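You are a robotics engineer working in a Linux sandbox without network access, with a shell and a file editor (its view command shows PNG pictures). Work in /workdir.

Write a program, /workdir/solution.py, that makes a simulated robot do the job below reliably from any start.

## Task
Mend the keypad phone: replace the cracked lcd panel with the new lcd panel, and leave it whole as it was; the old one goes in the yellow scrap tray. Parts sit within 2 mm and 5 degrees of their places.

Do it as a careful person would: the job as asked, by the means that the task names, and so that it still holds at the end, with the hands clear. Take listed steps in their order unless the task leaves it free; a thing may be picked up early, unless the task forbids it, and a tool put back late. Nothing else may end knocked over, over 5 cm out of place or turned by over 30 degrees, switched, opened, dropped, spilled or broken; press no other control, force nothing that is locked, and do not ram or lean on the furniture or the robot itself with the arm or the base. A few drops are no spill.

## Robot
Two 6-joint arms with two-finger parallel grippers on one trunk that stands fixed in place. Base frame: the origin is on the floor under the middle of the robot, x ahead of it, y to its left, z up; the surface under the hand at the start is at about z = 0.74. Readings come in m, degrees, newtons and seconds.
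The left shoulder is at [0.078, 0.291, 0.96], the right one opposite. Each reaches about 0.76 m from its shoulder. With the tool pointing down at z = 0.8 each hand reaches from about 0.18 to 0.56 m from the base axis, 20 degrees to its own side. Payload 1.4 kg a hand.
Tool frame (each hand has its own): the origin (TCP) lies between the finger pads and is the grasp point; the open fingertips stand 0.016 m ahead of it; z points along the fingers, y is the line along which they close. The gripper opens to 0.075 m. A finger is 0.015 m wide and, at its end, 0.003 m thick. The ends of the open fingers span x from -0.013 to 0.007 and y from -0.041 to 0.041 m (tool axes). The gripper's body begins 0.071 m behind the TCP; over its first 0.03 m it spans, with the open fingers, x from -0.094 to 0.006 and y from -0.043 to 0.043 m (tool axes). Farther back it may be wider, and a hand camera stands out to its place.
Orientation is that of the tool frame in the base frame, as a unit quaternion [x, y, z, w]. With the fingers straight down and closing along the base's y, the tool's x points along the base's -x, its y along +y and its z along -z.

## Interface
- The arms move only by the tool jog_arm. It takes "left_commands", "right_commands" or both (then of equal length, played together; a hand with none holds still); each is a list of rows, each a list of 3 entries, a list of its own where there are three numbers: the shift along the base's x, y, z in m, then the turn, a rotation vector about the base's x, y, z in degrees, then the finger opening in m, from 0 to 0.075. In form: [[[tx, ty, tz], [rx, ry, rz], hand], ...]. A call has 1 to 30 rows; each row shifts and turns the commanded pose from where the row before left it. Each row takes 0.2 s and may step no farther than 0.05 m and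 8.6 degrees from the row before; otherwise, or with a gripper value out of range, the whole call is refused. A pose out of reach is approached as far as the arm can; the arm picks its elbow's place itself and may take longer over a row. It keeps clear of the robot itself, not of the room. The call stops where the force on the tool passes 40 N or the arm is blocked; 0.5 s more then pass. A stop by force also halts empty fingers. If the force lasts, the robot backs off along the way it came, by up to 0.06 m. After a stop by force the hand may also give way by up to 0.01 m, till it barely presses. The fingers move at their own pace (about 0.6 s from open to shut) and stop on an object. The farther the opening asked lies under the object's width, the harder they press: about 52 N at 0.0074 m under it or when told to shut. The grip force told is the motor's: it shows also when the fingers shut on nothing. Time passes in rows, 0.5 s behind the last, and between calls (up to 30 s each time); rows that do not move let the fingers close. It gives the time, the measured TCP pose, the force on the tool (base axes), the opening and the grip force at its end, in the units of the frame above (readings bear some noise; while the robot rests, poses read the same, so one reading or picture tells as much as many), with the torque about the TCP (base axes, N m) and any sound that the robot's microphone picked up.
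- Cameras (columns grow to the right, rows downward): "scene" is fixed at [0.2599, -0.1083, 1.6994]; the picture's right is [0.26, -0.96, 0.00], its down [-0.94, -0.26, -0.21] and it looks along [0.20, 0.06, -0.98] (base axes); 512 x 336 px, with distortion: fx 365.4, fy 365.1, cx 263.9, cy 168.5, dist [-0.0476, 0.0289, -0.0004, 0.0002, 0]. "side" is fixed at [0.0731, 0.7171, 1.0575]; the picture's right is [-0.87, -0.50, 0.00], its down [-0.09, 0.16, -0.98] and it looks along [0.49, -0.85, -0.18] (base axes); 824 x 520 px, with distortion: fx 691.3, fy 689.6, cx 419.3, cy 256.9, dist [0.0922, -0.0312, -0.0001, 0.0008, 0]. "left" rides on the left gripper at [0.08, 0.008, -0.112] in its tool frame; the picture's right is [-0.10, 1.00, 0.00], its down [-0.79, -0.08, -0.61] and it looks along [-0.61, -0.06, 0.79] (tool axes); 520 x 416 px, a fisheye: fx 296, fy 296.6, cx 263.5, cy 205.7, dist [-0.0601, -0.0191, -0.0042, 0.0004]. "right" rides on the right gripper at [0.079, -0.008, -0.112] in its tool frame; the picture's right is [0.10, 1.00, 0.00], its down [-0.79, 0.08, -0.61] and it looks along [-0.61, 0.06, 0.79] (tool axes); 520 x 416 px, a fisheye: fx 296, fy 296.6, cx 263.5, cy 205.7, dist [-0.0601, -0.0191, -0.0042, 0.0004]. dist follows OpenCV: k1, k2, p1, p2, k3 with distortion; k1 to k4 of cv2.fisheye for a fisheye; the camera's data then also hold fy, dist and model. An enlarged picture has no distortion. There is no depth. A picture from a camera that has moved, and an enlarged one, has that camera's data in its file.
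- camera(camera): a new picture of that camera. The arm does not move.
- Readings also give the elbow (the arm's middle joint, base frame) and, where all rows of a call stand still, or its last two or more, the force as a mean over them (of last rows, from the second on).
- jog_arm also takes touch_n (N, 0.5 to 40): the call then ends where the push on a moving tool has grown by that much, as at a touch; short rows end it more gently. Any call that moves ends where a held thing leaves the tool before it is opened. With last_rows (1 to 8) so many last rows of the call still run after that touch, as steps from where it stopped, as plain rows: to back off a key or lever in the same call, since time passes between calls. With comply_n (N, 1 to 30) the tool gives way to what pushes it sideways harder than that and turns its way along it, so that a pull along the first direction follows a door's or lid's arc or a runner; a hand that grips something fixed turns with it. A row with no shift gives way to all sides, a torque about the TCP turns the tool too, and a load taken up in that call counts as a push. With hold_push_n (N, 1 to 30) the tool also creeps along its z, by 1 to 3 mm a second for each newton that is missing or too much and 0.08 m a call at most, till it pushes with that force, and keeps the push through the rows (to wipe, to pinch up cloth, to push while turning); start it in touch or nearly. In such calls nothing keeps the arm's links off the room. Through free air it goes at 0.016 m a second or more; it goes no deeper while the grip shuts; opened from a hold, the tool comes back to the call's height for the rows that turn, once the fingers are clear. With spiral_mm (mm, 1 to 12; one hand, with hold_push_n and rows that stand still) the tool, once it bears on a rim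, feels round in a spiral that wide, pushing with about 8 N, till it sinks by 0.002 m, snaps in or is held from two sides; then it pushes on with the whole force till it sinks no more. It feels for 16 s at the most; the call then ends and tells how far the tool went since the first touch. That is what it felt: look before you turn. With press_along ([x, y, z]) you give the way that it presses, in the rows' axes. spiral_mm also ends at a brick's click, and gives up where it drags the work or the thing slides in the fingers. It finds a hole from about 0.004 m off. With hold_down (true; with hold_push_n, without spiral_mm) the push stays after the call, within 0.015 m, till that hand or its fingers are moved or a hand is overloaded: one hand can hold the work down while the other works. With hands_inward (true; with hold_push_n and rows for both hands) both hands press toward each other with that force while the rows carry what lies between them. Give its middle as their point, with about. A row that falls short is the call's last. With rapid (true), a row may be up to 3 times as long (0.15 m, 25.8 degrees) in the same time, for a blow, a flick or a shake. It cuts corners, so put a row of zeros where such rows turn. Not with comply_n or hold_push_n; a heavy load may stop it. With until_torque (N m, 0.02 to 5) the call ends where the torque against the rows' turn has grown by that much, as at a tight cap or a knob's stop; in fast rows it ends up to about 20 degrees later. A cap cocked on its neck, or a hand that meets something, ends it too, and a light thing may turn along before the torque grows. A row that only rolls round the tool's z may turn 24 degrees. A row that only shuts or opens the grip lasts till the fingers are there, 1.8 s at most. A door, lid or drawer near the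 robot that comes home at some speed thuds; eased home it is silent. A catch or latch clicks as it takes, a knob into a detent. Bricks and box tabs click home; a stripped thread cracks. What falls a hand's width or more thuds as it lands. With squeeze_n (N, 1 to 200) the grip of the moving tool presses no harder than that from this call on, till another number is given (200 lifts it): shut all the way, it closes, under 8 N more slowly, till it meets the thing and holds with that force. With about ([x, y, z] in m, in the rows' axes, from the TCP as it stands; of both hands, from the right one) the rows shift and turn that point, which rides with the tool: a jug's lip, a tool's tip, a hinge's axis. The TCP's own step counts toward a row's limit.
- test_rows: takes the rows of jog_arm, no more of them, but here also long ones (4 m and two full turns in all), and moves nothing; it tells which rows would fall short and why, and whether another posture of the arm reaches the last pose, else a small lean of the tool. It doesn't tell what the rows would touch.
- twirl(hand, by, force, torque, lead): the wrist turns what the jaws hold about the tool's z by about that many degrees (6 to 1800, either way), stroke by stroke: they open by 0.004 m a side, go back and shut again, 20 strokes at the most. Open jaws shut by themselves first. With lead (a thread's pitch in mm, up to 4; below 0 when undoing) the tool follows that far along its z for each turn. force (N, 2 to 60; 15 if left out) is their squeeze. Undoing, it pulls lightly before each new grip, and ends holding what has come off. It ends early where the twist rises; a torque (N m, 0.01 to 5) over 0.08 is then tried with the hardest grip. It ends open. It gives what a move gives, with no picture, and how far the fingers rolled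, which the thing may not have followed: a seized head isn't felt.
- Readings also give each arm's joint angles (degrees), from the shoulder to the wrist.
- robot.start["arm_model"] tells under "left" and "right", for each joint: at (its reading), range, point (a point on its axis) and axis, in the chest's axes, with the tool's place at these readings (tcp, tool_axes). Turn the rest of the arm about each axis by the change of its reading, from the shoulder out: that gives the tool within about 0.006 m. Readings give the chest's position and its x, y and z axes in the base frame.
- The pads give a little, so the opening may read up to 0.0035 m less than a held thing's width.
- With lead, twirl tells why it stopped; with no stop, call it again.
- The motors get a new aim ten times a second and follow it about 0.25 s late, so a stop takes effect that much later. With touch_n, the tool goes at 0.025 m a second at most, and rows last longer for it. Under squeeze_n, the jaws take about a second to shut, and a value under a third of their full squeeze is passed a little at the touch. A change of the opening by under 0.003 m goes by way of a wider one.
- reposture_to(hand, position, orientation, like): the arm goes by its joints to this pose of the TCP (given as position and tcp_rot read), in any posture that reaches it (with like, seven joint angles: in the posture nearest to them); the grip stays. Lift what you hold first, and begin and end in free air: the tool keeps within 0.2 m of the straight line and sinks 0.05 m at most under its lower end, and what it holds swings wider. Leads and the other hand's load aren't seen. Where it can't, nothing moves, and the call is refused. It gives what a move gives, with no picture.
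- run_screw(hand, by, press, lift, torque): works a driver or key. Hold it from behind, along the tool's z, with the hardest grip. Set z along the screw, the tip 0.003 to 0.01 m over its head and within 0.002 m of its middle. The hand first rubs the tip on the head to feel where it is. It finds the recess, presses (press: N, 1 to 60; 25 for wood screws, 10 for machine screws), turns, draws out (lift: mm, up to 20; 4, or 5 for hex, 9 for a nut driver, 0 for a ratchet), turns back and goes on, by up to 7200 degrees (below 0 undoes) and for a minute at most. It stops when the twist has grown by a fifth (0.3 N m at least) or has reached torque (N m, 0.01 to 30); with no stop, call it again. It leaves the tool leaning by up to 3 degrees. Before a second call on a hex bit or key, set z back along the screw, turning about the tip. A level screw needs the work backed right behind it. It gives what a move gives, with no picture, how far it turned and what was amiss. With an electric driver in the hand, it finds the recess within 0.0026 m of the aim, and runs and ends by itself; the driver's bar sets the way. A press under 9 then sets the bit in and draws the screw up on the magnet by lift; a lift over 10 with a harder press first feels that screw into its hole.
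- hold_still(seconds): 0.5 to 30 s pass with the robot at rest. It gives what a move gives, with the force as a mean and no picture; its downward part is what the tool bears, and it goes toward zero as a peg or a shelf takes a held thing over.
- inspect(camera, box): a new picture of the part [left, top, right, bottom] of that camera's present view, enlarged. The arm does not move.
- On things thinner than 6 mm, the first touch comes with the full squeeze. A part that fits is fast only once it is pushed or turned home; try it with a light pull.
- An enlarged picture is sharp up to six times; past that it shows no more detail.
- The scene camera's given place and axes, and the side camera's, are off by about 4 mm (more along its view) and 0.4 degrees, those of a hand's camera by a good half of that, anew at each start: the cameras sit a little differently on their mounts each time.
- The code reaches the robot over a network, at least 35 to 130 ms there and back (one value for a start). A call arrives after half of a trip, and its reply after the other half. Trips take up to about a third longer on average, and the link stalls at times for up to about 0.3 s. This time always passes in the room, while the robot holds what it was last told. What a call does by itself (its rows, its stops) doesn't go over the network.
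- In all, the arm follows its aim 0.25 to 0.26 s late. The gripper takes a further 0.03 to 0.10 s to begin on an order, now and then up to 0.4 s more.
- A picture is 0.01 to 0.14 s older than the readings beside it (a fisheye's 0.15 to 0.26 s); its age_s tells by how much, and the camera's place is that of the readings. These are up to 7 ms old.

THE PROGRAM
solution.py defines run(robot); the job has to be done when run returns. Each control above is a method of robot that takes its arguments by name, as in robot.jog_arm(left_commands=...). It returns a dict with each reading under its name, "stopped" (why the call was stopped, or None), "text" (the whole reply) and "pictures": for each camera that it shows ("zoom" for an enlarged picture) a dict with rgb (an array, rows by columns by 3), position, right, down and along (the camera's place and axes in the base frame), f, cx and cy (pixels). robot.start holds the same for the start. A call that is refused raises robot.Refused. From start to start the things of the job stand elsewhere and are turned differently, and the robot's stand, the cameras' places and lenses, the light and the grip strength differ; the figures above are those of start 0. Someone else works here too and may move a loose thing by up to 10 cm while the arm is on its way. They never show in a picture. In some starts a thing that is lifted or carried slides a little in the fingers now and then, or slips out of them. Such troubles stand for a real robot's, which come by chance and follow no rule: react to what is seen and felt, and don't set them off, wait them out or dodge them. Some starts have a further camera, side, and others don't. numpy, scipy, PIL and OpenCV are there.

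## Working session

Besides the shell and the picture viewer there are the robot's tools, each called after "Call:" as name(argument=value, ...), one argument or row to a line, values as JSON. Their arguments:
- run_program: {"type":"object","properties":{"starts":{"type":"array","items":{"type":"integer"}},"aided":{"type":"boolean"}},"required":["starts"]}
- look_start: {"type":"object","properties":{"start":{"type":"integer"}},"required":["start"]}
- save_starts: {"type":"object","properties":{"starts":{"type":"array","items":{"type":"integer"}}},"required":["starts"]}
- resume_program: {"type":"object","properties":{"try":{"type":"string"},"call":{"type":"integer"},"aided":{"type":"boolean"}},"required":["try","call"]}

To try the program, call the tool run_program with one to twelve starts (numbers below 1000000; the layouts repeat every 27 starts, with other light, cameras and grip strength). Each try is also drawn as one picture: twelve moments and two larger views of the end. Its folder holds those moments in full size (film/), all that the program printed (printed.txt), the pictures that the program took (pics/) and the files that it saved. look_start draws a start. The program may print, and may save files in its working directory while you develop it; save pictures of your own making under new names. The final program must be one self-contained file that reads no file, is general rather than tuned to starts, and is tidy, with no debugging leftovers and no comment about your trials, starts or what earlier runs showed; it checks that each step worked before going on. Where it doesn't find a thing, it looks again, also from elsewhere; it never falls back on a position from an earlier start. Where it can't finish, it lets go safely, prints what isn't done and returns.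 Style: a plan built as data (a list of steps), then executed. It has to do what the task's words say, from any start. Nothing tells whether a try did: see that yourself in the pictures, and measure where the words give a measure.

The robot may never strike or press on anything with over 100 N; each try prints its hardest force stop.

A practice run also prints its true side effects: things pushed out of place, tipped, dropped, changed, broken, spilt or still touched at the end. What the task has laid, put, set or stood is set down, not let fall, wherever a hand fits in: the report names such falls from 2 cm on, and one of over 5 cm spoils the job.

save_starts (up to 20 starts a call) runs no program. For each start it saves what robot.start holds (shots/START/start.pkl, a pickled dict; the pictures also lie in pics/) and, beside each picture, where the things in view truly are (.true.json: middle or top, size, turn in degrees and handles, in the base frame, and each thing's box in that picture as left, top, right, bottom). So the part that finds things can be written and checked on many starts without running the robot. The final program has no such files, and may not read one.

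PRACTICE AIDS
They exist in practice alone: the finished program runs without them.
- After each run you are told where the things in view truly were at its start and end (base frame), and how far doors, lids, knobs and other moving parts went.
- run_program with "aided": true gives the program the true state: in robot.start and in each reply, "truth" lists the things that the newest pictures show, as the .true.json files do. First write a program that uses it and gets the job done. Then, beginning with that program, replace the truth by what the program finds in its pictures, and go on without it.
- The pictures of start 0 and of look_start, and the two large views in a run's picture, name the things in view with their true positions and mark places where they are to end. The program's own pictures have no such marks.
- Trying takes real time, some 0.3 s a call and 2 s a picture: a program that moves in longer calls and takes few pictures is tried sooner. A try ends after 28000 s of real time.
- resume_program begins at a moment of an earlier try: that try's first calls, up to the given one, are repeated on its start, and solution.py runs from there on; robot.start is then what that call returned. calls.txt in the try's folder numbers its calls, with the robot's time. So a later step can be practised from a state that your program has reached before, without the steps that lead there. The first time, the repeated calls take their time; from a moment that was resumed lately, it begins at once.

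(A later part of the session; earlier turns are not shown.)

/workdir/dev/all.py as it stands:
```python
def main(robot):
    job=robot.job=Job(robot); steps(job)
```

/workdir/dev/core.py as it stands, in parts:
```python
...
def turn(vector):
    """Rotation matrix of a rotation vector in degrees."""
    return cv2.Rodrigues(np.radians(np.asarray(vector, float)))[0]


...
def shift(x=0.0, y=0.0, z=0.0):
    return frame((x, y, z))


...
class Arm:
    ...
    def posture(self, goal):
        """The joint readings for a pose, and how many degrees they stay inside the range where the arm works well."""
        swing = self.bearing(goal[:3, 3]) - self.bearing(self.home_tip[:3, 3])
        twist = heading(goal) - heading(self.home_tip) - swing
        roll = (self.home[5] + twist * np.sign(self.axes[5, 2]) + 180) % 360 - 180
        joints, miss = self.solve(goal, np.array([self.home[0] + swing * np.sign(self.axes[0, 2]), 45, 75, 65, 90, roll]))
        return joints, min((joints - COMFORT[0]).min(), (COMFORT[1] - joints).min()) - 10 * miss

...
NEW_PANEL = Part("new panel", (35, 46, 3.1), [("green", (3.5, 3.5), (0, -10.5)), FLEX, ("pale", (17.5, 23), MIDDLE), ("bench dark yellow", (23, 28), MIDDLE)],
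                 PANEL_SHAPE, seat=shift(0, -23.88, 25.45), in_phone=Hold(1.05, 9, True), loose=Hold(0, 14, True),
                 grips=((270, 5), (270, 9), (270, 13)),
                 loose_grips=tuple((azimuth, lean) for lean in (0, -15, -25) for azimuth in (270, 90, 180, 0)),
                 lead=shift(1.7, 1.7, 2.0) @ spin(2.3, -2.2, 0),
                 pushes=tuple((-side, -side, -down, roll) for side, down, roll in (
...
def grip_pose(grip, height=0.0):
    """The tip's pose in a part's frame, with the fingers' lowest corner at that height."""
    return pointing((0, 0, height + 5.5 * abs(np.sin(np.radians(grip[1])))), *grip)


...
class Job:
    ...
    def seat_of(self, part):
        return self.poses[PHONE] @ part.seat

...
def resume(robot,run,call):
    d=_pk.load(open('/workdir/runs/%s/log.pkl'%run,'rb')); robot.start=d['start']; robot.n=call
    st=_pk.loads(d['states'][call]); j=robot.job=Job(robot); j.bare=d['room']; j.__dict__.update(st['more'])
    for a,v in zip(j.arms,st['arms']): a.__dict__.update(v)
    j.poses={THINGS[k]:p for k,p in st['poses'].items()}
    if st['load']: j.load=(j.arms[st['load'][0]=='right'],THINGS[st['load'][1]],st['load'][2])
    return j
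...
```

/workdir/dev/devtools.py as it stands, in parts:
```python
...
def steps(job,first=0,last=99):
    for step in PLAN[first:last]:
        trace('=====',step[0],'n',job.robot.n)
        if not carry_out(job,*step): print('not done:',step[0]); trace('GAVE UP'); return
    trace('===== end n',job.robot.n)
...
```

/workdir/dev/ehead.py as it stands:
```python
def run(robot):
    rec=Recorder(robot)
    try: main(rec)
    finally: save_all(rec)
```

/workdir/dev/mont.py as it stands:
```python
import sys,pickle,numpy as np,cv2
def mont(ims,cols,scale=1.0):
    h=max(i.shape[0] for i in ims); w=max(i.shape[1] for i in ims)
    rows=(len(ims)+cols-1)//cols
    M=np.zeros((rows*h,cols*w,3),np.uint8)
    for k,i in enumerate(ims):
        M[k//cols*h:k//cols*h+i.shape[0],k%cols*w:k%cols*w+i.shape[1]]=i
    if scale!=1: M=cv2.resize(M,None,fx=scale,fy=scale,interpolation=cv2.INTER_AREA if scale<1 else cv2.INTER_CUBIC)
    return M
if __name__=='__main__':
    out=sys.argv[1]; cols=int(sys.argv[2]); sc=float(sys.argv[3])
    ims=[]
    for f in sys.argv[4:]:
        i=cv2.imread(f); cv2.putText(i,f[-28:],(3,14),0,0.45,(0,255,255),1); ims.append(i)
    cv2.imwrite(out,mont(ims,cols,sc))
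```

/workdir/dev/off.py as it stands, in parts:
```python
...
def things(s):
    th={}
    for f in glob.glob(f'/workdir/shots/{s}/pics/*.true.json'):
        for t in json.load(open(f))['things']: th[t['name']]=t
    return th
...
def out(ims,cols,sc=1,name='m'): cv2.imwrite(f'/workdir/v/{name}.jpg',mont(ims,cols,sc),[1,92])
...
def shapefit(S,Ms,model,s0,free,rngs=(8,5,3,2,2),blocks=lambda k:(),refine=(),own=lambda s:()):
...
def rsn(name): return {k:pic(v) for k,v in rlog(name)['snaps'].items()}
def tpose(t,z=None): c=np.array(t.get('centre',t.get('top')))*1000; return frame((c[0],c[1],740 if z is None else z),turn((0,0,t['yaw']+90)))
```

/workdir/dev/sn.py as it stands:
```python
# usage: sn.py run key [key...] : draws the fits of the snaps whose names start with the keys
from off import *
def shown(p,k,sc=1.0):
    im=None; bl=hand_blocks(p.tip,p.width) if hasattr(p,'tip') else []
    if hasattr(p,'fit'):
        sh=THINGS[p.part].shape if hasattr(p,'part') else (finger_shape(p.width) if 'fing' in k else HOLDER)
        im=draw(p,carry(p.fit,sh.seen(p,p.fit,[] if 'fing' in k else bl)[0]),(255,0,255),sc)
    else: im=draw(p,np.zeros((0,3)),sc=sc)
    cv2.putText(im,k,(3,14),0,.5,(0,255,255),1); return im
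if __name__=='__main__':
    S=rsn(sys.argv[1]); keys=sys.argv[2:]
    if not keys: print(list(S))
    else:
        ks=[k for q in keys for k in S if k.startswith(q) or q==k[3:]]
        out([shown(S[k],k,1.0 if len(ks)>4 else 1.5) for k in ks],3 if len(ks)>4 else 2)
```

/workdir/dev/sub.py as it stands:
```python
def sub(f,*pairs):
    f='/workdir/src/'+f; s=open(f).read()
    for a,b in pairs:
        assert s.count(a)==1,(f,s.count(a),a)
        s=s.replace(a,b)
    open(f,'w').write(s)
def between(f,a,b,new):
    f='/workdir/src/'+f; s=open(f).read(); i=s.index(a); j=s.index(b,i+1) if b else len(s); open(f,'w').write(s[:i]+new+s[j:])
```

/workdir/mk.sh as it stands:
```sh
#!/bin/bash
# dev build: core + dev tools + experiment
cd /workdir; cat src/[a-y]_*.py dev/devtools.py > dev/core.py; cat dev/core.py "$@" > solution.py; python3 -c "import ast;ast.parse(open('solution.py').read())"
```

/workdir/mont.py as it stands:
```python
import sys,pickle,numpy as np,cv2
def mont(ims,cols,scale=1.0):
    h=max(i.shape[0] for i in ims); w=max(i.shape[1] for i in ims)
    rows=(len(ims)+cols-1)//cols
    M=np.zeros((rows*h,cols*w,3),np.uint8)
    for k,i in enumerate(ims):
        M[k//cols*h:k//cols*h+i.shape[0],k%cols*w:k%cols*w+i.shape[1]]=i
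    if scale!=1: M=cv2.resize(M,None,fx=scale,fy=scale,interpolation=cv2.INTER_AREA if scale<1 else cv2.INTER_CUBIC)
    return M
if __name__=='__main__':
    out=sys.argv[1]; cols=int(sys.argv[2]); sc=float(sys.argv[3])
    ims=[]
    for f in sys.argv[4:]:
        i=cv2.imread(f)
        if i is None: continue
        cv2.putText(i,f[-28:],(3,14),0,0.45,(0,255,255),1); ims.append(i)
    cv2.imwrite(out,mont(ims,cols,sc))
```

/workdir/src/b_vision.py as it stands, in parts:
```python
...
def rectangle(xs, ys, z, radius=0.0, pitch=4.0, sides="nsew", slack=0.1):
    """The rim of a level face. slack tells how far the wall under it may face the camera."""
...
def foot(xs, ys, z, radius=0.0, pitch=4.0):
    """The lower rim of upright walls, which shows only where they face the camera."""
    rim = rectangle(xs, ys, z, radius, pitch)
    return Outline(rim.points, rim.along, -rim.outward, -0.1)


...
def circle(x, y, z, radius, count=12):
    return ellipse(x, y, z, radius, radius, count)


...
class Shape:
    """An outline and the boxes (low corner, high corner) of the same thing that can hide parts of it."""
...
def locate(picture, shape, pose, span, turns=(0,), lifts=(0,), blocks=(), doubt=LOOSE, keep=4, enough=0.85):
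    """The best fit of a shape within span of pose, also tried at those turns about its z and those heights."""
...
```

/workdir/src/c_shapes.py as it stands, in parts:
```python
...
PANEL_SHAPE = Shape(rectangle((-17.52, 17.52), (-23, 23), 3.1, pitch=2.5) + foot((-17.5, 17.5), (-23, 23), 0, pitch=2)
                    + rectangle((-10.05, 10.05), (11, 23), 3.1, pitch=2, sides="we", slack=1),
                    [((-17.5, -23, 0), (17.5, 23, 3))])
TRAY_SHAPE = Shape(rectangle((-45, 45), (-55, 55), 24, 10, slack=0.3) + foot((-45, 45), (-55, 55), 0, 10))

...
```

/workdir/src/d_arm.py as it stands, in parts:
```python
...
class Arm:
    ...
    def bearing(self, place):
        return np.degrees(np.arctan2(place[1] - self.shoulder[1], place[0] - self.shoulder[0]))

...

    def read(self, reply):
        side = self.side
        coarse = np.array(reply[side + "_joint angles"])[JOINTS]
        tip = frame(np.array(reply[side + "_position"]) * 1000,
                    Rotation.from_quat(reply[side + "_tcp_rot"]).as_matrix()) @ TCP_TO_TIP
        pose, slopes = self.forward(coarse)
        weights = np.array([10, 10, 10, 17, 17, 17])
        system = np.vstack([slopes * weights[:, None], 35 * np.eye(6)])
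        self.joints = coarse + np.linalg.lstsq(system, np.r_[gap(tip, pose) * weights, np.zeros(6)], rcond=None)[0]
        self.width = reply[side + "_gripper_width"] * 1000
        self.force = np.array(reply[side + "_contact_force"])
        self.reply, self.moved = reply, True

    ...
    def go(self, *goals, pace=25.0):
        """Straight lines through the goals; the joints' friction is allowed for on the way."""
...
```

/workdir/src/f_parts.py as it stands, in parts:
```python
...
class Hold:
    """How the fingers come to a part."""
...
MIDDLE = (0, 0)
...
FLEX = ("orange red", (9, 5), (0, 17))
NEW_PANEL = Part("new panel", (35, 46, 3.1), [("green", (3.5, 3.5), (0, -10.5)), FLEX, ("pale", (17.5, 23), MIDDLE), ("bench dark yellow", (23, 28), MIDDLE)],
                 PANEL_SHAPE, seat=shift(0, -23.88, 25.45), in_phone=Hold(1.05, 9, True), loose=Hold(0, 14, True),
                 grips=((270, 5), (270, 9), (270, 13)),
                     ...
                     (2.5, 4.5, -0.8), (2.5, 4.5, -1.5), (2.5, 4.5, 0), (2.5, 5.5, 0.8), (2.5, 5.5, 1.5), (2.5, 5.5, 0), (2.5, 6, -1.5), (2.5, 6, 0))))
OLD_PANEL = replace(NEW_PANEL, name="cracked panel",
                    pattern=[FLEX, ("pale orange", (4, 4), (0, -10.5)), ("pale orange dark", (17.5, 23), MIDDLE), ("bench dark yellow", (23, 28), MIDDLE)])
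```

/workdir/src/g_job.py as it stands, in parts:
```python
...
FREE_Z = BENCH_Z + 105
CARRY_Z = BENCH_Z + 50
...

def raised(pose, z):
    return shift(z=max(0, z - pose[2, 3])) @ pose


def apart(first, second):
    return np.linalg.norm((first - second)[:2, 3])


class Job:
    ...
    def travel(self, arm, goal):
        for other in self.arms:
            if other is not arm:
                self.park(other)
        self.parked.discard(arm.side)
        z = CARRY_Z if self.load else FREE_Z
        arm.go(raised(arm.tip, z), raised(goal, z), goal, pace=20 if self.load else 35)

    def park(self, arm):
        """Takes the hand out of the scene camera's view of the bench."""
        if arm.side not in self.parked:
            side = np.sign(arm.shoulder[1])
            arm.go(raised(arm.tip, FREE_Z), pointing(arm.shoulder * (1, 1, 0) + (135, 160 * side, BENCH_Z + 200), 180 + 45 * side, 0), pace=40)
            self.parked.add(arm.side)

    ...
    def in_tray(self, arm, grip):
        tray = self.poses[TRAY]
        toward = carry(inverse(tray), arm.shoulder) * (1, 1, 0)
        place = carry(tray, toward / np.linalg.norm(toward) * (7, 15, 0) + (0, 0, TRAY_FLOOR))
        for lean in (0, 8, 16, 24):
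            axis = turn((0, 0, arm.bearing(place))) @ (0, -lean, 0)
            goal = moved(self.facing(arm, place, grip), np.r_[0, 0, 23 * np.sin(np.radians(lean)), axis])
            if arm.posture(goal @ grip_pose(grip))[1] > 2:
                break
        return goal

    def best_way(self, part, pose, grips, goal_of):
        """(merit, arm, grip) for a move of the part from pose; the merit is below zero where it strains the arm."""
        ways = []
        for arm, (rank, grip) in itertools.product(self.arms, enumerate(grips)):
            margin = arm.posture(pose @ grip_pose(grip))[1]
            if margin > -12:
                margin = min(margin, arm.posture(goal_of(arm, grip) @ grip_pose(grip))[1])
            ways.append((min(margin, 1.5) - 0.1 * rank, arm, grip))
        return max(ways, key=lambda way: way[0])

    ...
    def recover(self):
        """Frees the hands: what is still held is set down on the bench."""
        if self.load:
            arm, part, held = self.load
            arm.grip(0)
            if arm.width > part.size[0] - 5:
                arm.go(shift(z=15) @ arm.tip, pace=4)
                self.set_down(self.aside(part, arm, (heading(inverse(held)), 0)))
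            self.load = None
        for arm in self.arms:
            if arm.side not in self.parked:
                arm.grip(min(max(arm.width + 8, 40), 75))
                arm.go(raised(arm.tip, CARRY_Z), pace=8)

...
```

```bash
cd /workdir && cat runs/025_start0/trace.txt | cut -c1-210
```

```text
===== find the phone, the scrap tray and the new panel n 0
fingers left 0.97 [-2.54  3.17  2.42 -0.07 -0.04  0.06] [0.06 0.04 0.13 0.06 0.08 0.08]
fingers right 0.97 [ 0.17  3.25 -2.73 -0.16 -0.04  0.09] [0.06 0.03 0.12 0.06 0.08 0.08]
search phone 0.95 [522.00  98.00 740.00] 0.0
  holder 0.77 [522.98  98.11 739.92] 0.01
search scrap tray 0.96 [390.00  32.00 740.00] -90.0
search new panel 0.9 [542.00 -52.00 740.00] 30.0
  sync right 0.91 90 [-8.54 10.34  3.95  1.56 -1.02 -2.54]
  sync left 0.77 67 [-5.98  9.99 -2.05  2.87  1.02  0.71]
===== take off the back n 12
direct 1.5 left (270, 0)
PICK back left (270, 0) n 12
  sync left 0.97 147 [-0.10  0.76 -0.83  0.29 -0.25  0.14]
  see back 0.89 95 moved [ 0.08 -0.04 -0.02  0.16  0.01 -0.01] at [523.05  98.07 766.90] tilt 0.16 seat [ 0.08 -0.04 -0.02  0.16  0.01 -0.01]
  lined [-0.48  1.25  1.96  0.09  0.41 -0.07] n 17
  sync left 0.98 124 [-0.46 -0.91  0.19 -0.00  0.03 -0.09]
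  see back 0.96 102 moved [ 0.01  0.03  0.05 -0.14  0.10  0.02] at [523.07  98.10 766.95] tilt 0.11 seat [ 0.09 -0.01  0.02  0.02  0.11  0.00]
  lined [-0.29 -0.53 -0.17  0.38  0.58 -0.36] n 19
  sync left 0.98 128 [ 0.32  0.56 -0.27 -0.08 -0.01  0.04]
  see back 0.94 100 moved [-0.03  0.02 -0.07 -0.02  0.09  0.01] at [523.04  98.12 766.88] tilt 0.19 seat [ 0.06  0.00 -0.04  0.00  0.19  0.01]
  grip 48.1 n 21 [ 0.66 -0.31  0.44 -0.54 -0.37  0.33]
  load back 0.82 86 w 48.1 moved [ 0.01  0.12 -0.08  0.07  0.12 -0.03] seat 
SET DOWN back [356.00 260.00 740.00] n 23
   land 7.9 7.9 sank 8.89 ahead [-0.11  1.80  0.12 -0.09  0.01 -0.02] lag 1.52 push 0.64 F [-1.10  0.20  1.30]
   land 7.9 11.9 sank 9.29 ahead [ 0.02  2.51  0.10 -0.08  0.10  0.09] lag 1.52 push 0.64 F [-1.30  0.50  6.20]
  see back 0.85 90 moved [ 0.60 -0.43 -1.03  0.37 -0.10  0.10] at [355.68 259.07 738.97] tilt 0.38 seat 
===== take out the board n 30
direct 1.5 left (270, 0)
PICK board left (270, 0) n 30
  sync left 0.95 172 [-0.01 -0.46  0.10  0.05 -0.06  0.02]
  see board 0.97 142 moved [ 0.14  0.58 -0.79  0.41  0.36 -0.49] at [523.11  98.69 768.13] tilt 0.54 seat [ 0.14  0.58 -0.79  0.41  0.36 -0.49]
  lined [-1.52 -0.69 -0.30  0.43  0.49 -0.19] n 35
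  sync left 0.93 150 [ 0.13  0.82 -0.09 -0.04  0.05  0.05]
  see board 0.93 137 moved [-0.02 -0.02  0.31 -0.19  0.00  0.04] at [523.09  98.67 768.44] tilt 0.42 seat [ 0.11  0.56 -0.48  0.21  0.36 -0.45]
  lined [-0.10  0.10 -0.28  0.05  0.39 -0.05] n 37
  sync left 0.95 153 [-0.16 -0.83 -0.21 -0.02 -0.02 -0.10]
  see board 0.93 136 moved [-0.01 -0.07  0.19 -0.11  0.08  0.02] at [523.08  98.61 768.63] tilt 0.45 seat [ 0.10  0.49 -0.29  0.10  0.44 -0.43]
  grip 40.8 n 39 [ 0.17  1.82 -0.58 -0.49  0.04  0.29]
  load board 0.82 106 w 40.8 moved [ 0.01 -0.32 -0.07  0.10  0.36  0.32] seat 
SET DOWN board [362.00 338.00 740.00] n 41
   land 7.21 7.21 sank 7.73 ahead [ 0.14  2.17 -0.07  0.11  0.08  0.02] lag 1.65 push 0.64 F [-2.60 -0.40  5.20]
  see board 0.94 138 moved [ 0.57  0.13 -1.97  0.27 -0.06  0.09] at [362.90 339.17 738.03] tilt 0.28 seat 
===== put the cracked panel in the scrap tray n 48
direct 1.5 left (270, 5)
PICK cracked panel left (270, 5) n 48
  sync left 0.94 232 [-0.83 -0.40 -0.17  0.16 -0.01 -0.05]
  see cracked panel 1.0 76 moved [ 0.04  0.51  0.15 -2.28 -0.40 -0.07] at [523.02  74.74 765.52] tilt 2.31 seat [ 0.04  0.51  0.15 -2.28 -0.40 -0.07]
  lined [ 0.49 -0.61  0.37  0.30  0.48  0.05] n 53
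  sync left 0.99 140 [ 0.35  0.63  0.02 -0.09  0.05  0.02]
  see cracked panel 1.0 76 moved [-0.00  0.14 -0.04 -0.04 -0.13 -0.01] at [523.02  74.88 765.48] tilt 2.38 seat [ 0.04  0.65  0.11 -2.32 -0.52 -0.09]
   land 5 5 sank 6.7 ahead [ 0.08  3.17  0.45 -0.34  0.10  0.00] lag 1.82 push 1.79 F [-6.50  3.20  5.20]
  grip 33.9 n 56 [ 0.32 -0.32  2.38 -0.17 -0.98 -0.08]
  load cracked panel 0.94 51 w 33.9 moved [-0.05  0.40  0.14 -0.11  0.03 -0.07] seat 
  see scrap tray 0.95 71 moved [-1.74 -0.67  1.21 -0.18  0.29  1.62] at [388.26  31.33 741.21] tilt 0.34 seat 
SET DOWN cracked panel [376.80  35.59 745.25] n 60
   land 7.87 7.87 sank 7.77 ahead [ 0.05  2.41  0.48 -0.42  0.07  0.08] lag 1.83 push 0.87 F [-3.00  2.40  3.50]
search scrap tray 0.93 [390.00  32.00 740.00] 90.0
search cracked panel 0.93 [702.00 -74.00 740.00] -82.5
TROUBLE put the cracked panel in the scrap tray the cracked panel does not lie in the tray n 69
direct -1202.46 left (270, -25)
relay -1202.46 [292.00 -24.00 740.00] -90.0 left (270, -25) left (270, 0)
TROUBLE put the cracked panel in the scrap tray no hand can take the cracked panel where it has to go n 69
direct -1202.46 left (270, -25)
relay -1202.46 [292.00 -24.00 740.00] -90.0 left (270, -25) left (270, 0)
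TROUBLE put the cracked panel in the scrap tray no hand can take the cracked panel where it has to go n 69
direct -1202.46 left (270, -25)
relay -1202.46 [292.00 -24.00 740.00] -90.0 left (270, -25) left (270, 0)
TROUBLE put the cracked panel in the scrap tray no hand can take the cracked panel where it has to go n 69
direct -1202.46 left (270, -25)
relay -1202.46 [292.00 -24.00 740.00] -90.0 left (270, -25) left (270, 0)
TROUBLE put the cracked panel in the scrap tray no hand can take the cracked panel where it has to go n 69
GAVE UP
```

```bash
cd /workdir/dev && ls ../runs/025_start0/pics | tail -4; python3 - <<'E'
from off import *
from sn import shown
S=rsn('025_start0'); ks=[k for k in S if getattr(S[k],'part','') in ('cracked panel','scrap tray')]
ims=[shown(S[k],k) for k in ks]
ims+=[cv2.imread(f) for f in sorted(glob.glob('/workdir/runs/025_start0/pics/*.png'))[-2:]]
out(ims,3)
E
```

```text
086_zoom.json
086_zoom.png
087_zoom.json
087_zoom.png
```

View /workdir/v/m.jpg

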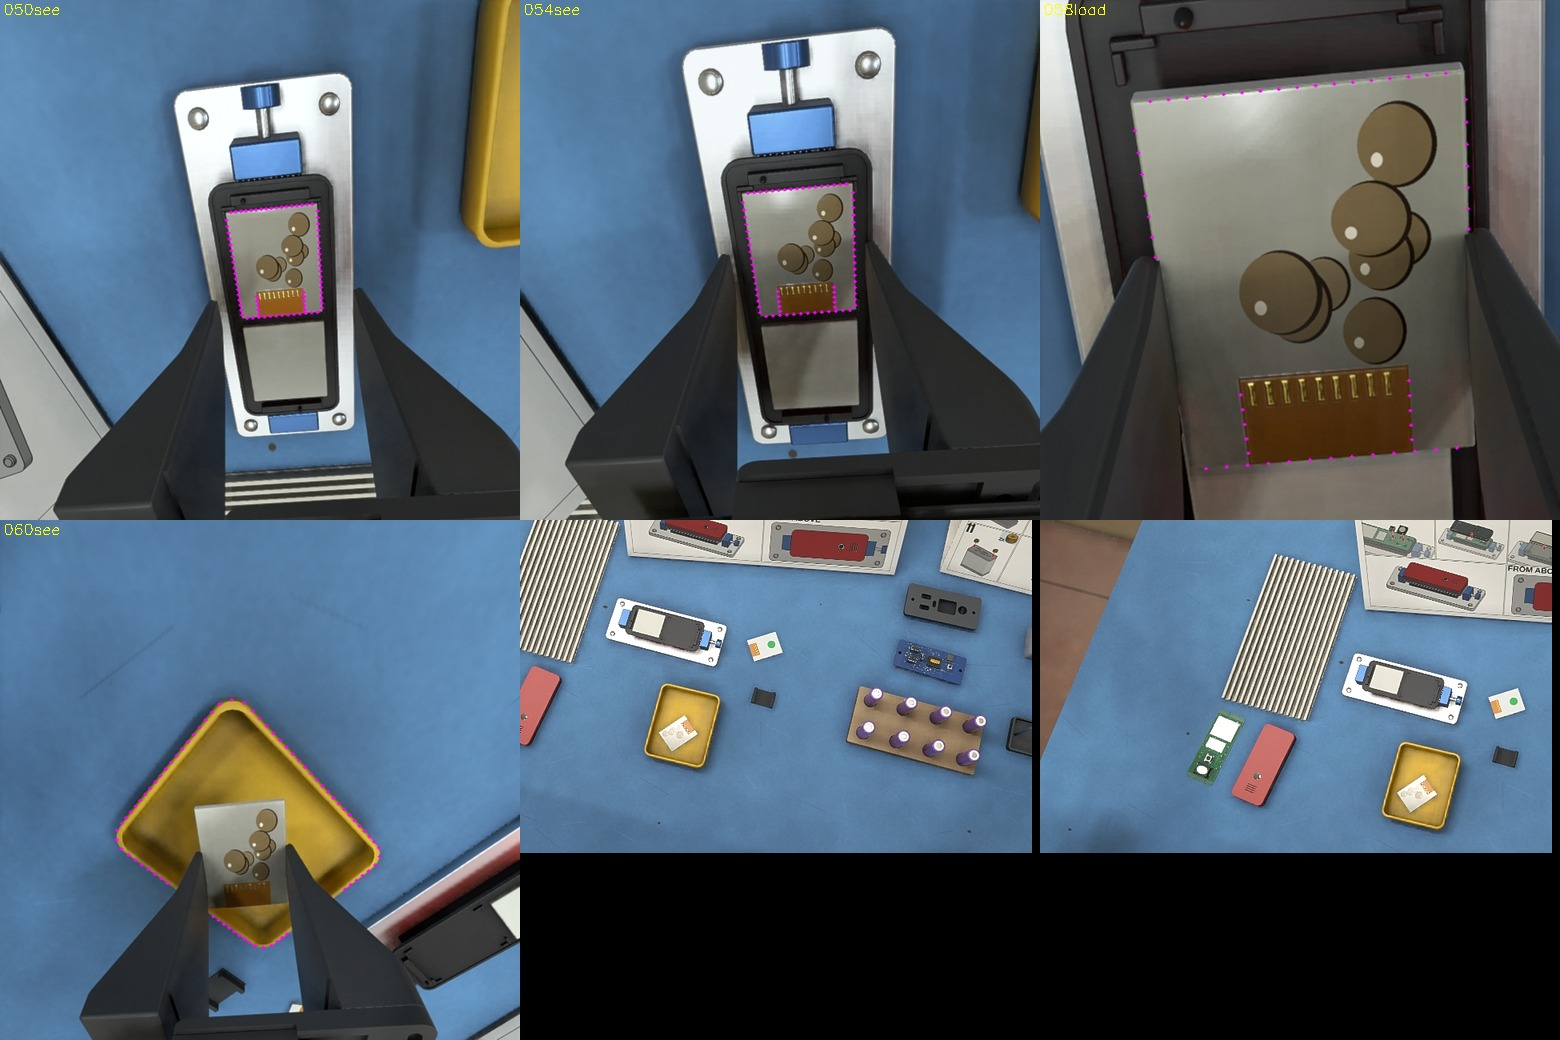

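```bash
cd /workdir/dev && cat > t12.py <<'E'
from off import *
S={};Ms={}
def model(s): return PANEL_SHAPE.outline+circle(s['x'],s['y'],3.1,s['r'],16)
for s in (4,6,8,9,10,11,12):
    p=S[s]=rsn(f'023_start{s}')['lcd']; Ms[s]=locate(p,PANEL_SHAPE,tpose(things(s)['new lcd panel']),15,doubt=(30,30,.1,.1,.1,5)).pose
s0=dict(x=0,y=-10.5,r=5)
shapefit(S,Ms,model,s0,list(s0))
E
python3 t12.py; python3 - <<'E'
from sub import *
sub('f_parts.py',('''("pale", (17.5, 23), MIDDLE), ("bench dark yellow", (23, 28), MIDDLE)]''','''("pale", (17.5, 23), MIDDLE), *ROUND_PANEL]'''),
('''("pale orange dark", (17.5, 23), MIDDLE), ("bench dark yellow", (23, 28), MIDDLE)]''','''("pale orange", (17.5, 23), MIDDLE), *ROUND_PANEL]'''),
('NEW_PANEL = Part','ROUND_PANEL = ("bench dark yellow", (23, 28), MIDDLE), ("bench yellow", (42, 48), MIDDLE)\nNEW_PANEL = Part'))
E
```

```text
{'x': 0.06, 'y': -10.57, 'r': 5.98} med 0.22 592
```

```bash
cd /workdir/dev && python3 - <<'E'
from sub import *
between('c_shapes.py','PANEL_SHAPE','TRAY_SHAPE','''PANEL_SHAPE = Shape(rectangle((-17.52, 17.52), (-23, 23), 3.1, pitch=2.5) + foot((-17.5, 17.5), (-23, 23), 0, pitch=4)
                    + rectangle((-17.52, 17.52), (-23, 23), 3.1, pitch=4, sides="s", slack=1)
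                    + rectangle((-10.05, 10.05), (11, 23), 3.1, pitch=2, sides="we", slack=1), [((-17.5, -23, 0), (17.5, 23, 3))])
GREEN_DOT = Shape(circle(0, -10.57, 3.1, 6, 28))
''')
sub('f_parts.py',('                 PANEL_SHAPE, seat','                 PANEL_SHAPE + GREEN_DOT, seat'),('name="cracked panel",','name="cracked panel", shape=PANEL_SHAPE,'),('("green", (3.5, 3.5)','("green", (4, 4)'))
E
cd ..; ./mk.sh dev/ehead.py dev/all.py
```

```text
(no output)
```

Call:
run_program(
  starts=[0],
)

```text
start 0: the program ran to its end; ended at 136 s after 81 calls; force stops 0; side effects: none; picture: runs/026_start0/film.png
truly, at the start (base frame, m): new lcd panel middle [0.549, -0.059, 0.742], turned -57.0 degrees; front housing middle [0.53, 0.092, 0.768], turned -90.0 degrees; rear housing middle [0.53, 0.092, 0.772], turned -90.0 degrees; red back cover middle [0.53, 0.092, 0.777], turned -90.0 degrees; scrap tray top [0.396, 0.026, 0.744], turned 2.0 degrees; yellow scrap tray middle [0.396, 0.026, 0.752], turned 2.0 degrees; purple cell middle [0.455, -0.233, 0.772], turned 98.0 degrees; purple cell middle [0.505, -0.233, 0.772], turned -90.0 degrees; purple cell middle [0.455, -0.283, 0.772], turned 145.0 degrees; purple cell middle [0.505, -0.283, 0.772], turned -43.0 degrees; purple cell middle [0.455, -0.333, 0.772], turned -168.0 degrees; purple cell middle [0.505, -0.333, 0.772], turned 4.0 degrees; purple cell middle [0.455, -0.383, 0.772], turned -121.0 degrees; purple cell middle [0.505, -0.383, 0.772], turned 51.0 degrees; blue control board middle [0.59, -0.308, 0.755], turned -92.0 degrees
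truly, at the end (base frame, m): new lcd panel middle [0.549, -0.059, 0.742], turned -57.0 degrees; green main board middle [0.374, 0.331, 0.741], turned 173.0 degrees; tiny loudspeaker middle [0.336, 0.336, 0.743], turned 173.0 degrees; camera module middle [0.355, 0.334, 0.744], turned 173.0 degrees; front housing middle [0.53, 0.092, 0.768], turned -90.0 degrees; rear housing middle [0.366, 0.253, 0.745], turned 172.0 degrees; red back cover middle [0.366, 0.253, 0.75], turned 172.0 degrees; cracked lcd panel middle [0.387, 0.027, 0.746], turned 140.0 degrees; scrap tray top [0.394, 0.024, 0.744], turned 2.0 degrees; purple cell middle [0.455, -0.383, 0.772], turned -121.0 degrees; purple cell middle [0.455, -0.333, 0.772], turned -168.0 degrees; purple cell middle [0.505, -0.383, 0.772], turned 51.0 degrees; purple cell middle [0.455, -0.283, 0.772], turned 145.0 degrees; power bank base middle [0.515, -0.503, 0.794], turned -90.0 degrees; purple cell middle [0.505, -0.333, 0.772], turned 4.0 degrees; purple cell middle [0.455, -0.233, 0.772], turned 98.0 degrees
fit the new panel: the right arm does not reach [542.00 -52.00 845.00]
fit the new panel: the right arm does not reach [542.00 -52.00 845.00]
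fit the new panel: the right arm does not reach [542.00 -52.00 845.00]
fit the new panel: the right arm does not reach [542.00 -52.00 845.00]
fit the new panel: the right arm does not reach [542.00 -52.00 845.00]
not done: fit the new panel
```

```bash
cd /workdir && sed -n '/===== put the cracked/,$p' runs/026_start0/trace.txt | cut -c1-230 | head -120
```

```text
===== put the cracked panel in the scrap tray n 48
direct 1.5 left (270, 5)
PICK cracked panel left (270, 5) n 48
  sync left 0.93 229 [-1.19 -1.42  0.11  0.12 -0.04 -0.16]
  see cracked panel 0.95 71 moved [ 0.02 -0.09  0.41  0.24  0.10  0.00] at [523.00  74.14 765.78] tilt 0.26 seat [ 0.02 -0.09  0.41  0.24  0.10  0.00]
  lined [-0.30 -0.43  1.32 -0.01  0.30 -0.02] n 54
  sync left 0.99 142 [ 0.05  0.45 -0.18 -0.07  0.06 -0.03]
  see cracked panel 0.97 73 moved [ 0.01  0.07 -0.06 -0.07 -0.13  0.01] at [523.01  74.21 765.72] tilt 0.17 seat [ 0.03 -0.02  0.35  0.17 -0.03  0.02]
   land 5 5 sank 8.12 ahead [ 0.00  3.21 -0.03  0.09 -0.01  0.01] lag 1.77 push 1.8 F [-4.60  2.00  6.20]
  grip 34.3 n 57 [ 0.42  0.21  2.85 -0.24 -0.63  0.14]
  load cracked panel 0.85 45 w 34.3 moved [-0.06  0.24  1.16  0.33  0.29  0.04] seat 
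  see scrap tray 0.89 66 moved [-1.04 -0.34 -1.18 -0.33 -2.19  1.68] at [388.96  31.66 738.82] tilt 2.22 seat 
SET DOWN cracked panel [377.43  35.98 742.36] n 61
   land 8.39 8.39 sank 6.19 ahead [-0.05  2.59  0.83 -0.61 -0.01  0.02] lag 1.88 push 0.88 F [-3.60  2.80  5.20]
search scrap tray 0.94 [388.00  30.00 740.00] -90.0
search cracked panel 0.88 [382.00  34.00 740.00] -127.5
===== fit the new panel n 71
direct -37.05 left (270, 13)
relay 0.9 [312.00 -62.00 740.00] -60.0 right (180, -15) left (270, 5)
PICK new panel right (180, -15) n 71
TROUBLE fit the new panel the right arm does not reach [542.00 -52.00 845.00] n 71
direct -37.05 left (270, 13)
relay 0.9 [312.00 -62.00 740.00] -60.0 right (180, -15) left (270, 5)
PICK new panel right (180, -15) n 73
TROUBLE fit the new panel the right arm does not reach [542.00 -52.00 845.00] n 73
direct -37.05 left (270, 13)
relay 0.9 [312.00 -62.00 740.00] -60.0 right (180, -15) left (270, 5)
PICK new panel right (180, -15) n 75
TROUBLE fit the new panel the right arm does not reach [542.00 -52.00 845.00] n 75
direct -37.05 left (270, 13)
relay 0.9 [312.00 -62.00 740.00] -60.0 right (180, -15) left (270, 5)
PICK new panel right (180, -15) n 77
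TROUBLE fit the new panel the right arm does not reach [542.00 -52.00 845.00] n 77
direct -37.05 left (270, 13)
relay 0.9 [312.00 -62.00 740.00] -60.0 right (180, -15) left (270, 5)
PICK new panel right (180, -15) n 79
TROUBLE fit the new panel the right arm does not reach [542.00 -52.00 845.00] n 79
GAVE UP
```

```bash
cd /workdir/dev && cat > t12.py <<'E'
from off import *
import core
class Fake:
    Refused=KeyError; n=0
j=resume(Fake(),'026_start0',71); L,R=j.arms
for z in (0,20,40,60,80,105):
    print(z,R.posture(shift(z=z)@j.poses[NEW_PANEL]@grip_pose((180,-15))),L.posture(shift(z=z)@j.seat_of(NEW_PANEL)@grip_pose((270,5))))
E
python3 t12.py
```

```text
0 (array([25.85, 74.08, 38.03, 54.74, 88.41, -6.55]), np.float64(10.981876591147588)) (array([ 19.42,  60.36,  59.85,  56.16,  82.61, 109.63]), np.float64(6.318722454930998))
20 (array([25.85, 72.70, 36.19, 57.96, 88.41, -6.55]), np.float64(9.10364365967493)) (array([ 19.42,  58.75,  58.24,  59.37,  82.61, 109.63]), np.float64(6.327931983528213))
40 (array([25.85, 71.80, 33.41, 61.64, 88.41, -6.55]), np.float64(6.227623767509082)) (array([ 19.42,  57.44,  56.09,  62.83,  82.61, 109.63]), np.float64(6.323865629622466))
60 (array([25.85, 71.59, 29.27, 65.98, 88.41, -6.55]), np.float64(2.234363143749153)) (array([ 19.42,  56.47,  53.33,  66.57,  82.61, 109.63]), np.float64(6.299624406581048))
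80 (array([25.85, 72.56, 22.80, 71.48, 88.41, -6.55]), np.float64(-4.4945209622679005)) (array([ 19.42,  55.89,  49.84,  70.63,  82.61, 109.63]), np.float64(6.227461144434278))
105 (array([25.85, 77.99, 12.00, 82.86, 88.41, -6.54]), np.float64(-478.99458993757656)) (array([ 19.42,  55.93,  44.10,  76.34,  82.61, 109.63]), np.float64(4.640492468239207))
```

```bash
cd /workdir/dev && python3 - <<'E'
from sub import *
sub('d_arm.py',('''    def read(self, reply):''','''    def raised(self, pose, z):
        """The pose at height z or over, drawn toward the shoulder where the arm would be stretched."""
        pose = shift(z=max(0, z - pose[2, 3])) @ pose
        inward = shift(*turn((0, 0, self.bearing(pose[:3, 3]))) @ (-6, 0, 0))
        for _ in range(20):
            if self.posture(pose)[0][2] > 22:
                break
            pose = inward @ pose
        return pose

    def read(self, reply):'''))
between('g_job.py','def raised(','def apart','')
sub('g_job.py',('arm.go(raised(arm.tip, z), raised(goal, z), goal,','arm.go(arm.raised(arm.tip, z), arm.raised(goal, z), arm.raised(goal, 0),'),
('arm.go(raised(arm.tip, FREE_Z)','arm.go(arm.raised(arm.tip, FREE_Z)'),('arm.go(raised(arm.tip, CARRY_Z)','arm.go(arm.raised(arm.tip, CARRY_Z)'),
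('margin = arm.posture(pose @ grip_pose(grip))[1]','margin = arm.posture(pose @ grip_pose(grip, 30))[1]'),
('arm.posture(goal_of(arm, grip) @ grip_pose(grip))[1])','arm.posture(goal_of(arm, grip) @ grip_pose(grip, 30))[1])'),
('if arm.posture(goal @ grip_pose(grip))[1] > 2','if arm.posture(goal @ grip_pose(grip, 30))[1] > 2'))
sub('f_parts.py',('Hold(1.05, 9, True)','Hold(0, 9, True)'))
E
cat > r.sh <<'E'
#!/bin/bash
# r.sh run call first [last] : build a resuming solution
cat > /workdir/dev/res.py <<X
def main(robot):
    job=resume(robot,'$1',$2); steps(job,$3,${4:-99})
X
/workdir/mk.sh dev/ehead.py dev/res.py
E
chmod +x r.sh; ./r.sh 026_start0 71 4
```

```text
(no output)
```

Call:
resume_program(
  try="026_start0",
  call=71,
)

```text
start 0: the program ran to its end; ended at 515 s after 314 calls; force stops 0; side effects: none; picture: runs/027_start0/film.png
truly, at the start (base frame, m): new lcd panel middle [0.549, -0.059, 0.742], turned -57.0 degrees; front housing middle [0.53, 0.092, 0.768], turned -90.0 degrees; rear housing middle [0.53, 0.092, 0.772], turned -90.0 degrees; red back cover middle [0.53, 0.092, 0.777], turned -90.0 degrees; scrap tray top [0.396, 0.026, 0.744], turned 2.0 degrees; yellow scrap tray middle [0.396, 0.026, 0.752], turned 2.0 degrees; purple cell middle [0.455, -0.233, 0.772], turned 98.0 degrees; purple cell middle [0.505, -0.233, 0.772], turned -90.0 degrees; purple cell middle [0.455, -0.283, 0.772], turned 145.0 degrees; purple cell middle [0.505, -0.283, 0.772], turned -43.0 degrees; purple cell middle [0.455, -0.333, 0.772], turned -168.0 degrees; purple cell middle [0.505, -0.333, 0.772], turned 4.0 degrees; purple cell middle [0.455, -0.383, 0.772], turned -121.0 degrees; purple cell middle [0.505, -0.383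, 0.772], turned 51.0 degrees; blue control board middle [0.59, -0.308, 0.755], turned -92.0 degrees
truly, at the end (base frame, m): new lcd panel middle [0.53, 0.068, 0.767], turned -90.0 degrees; front housing middle [0.53, 0.092, 0.768], turned -90.0 degrees; rear housing middle [0.53, 0.092, 0.772], turned -90.0 degrees; red back cover middle [0.53, 0.092, 0.777], turned -90.0 degrees; cracked lcd panel middle [0.388, 0.027, 0.746], turned 140.0 degrees; scrap tray top [0.395, 0.025, 0.744], turned 2.0 degrees; purple cell middle [0.455, -0.383, 0.772], turned -121.0 degrees; purple cell middle [0.455, -0.333, 0.772], turned -168.0 degrees; purple cell middle [0.505, -0.383, 0.772], turned 51.0 degrees; purple cell middle [0.455, -0.283, 0.772], turned 145.0 degrees; power bank base middle [0.515, -0.503, 0.794], turned -90.0 degrees; purple cell middle [0.505, -0.333, 0.772], turned 4.0 degrees; purple cell middle [0.455, -0.233, 0.772], turned 98.0 degrees; purple cell middle [0.505, -0.283, 0.772], turned -43.0 degrees; purple cell middle [0.505, -0.233, 0.772], turned -90.0 degrees
fit the new panel: the new panel does not go into its seat
put the back on: the back is not down in its seat
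put the back on: the fingers missed the back
```

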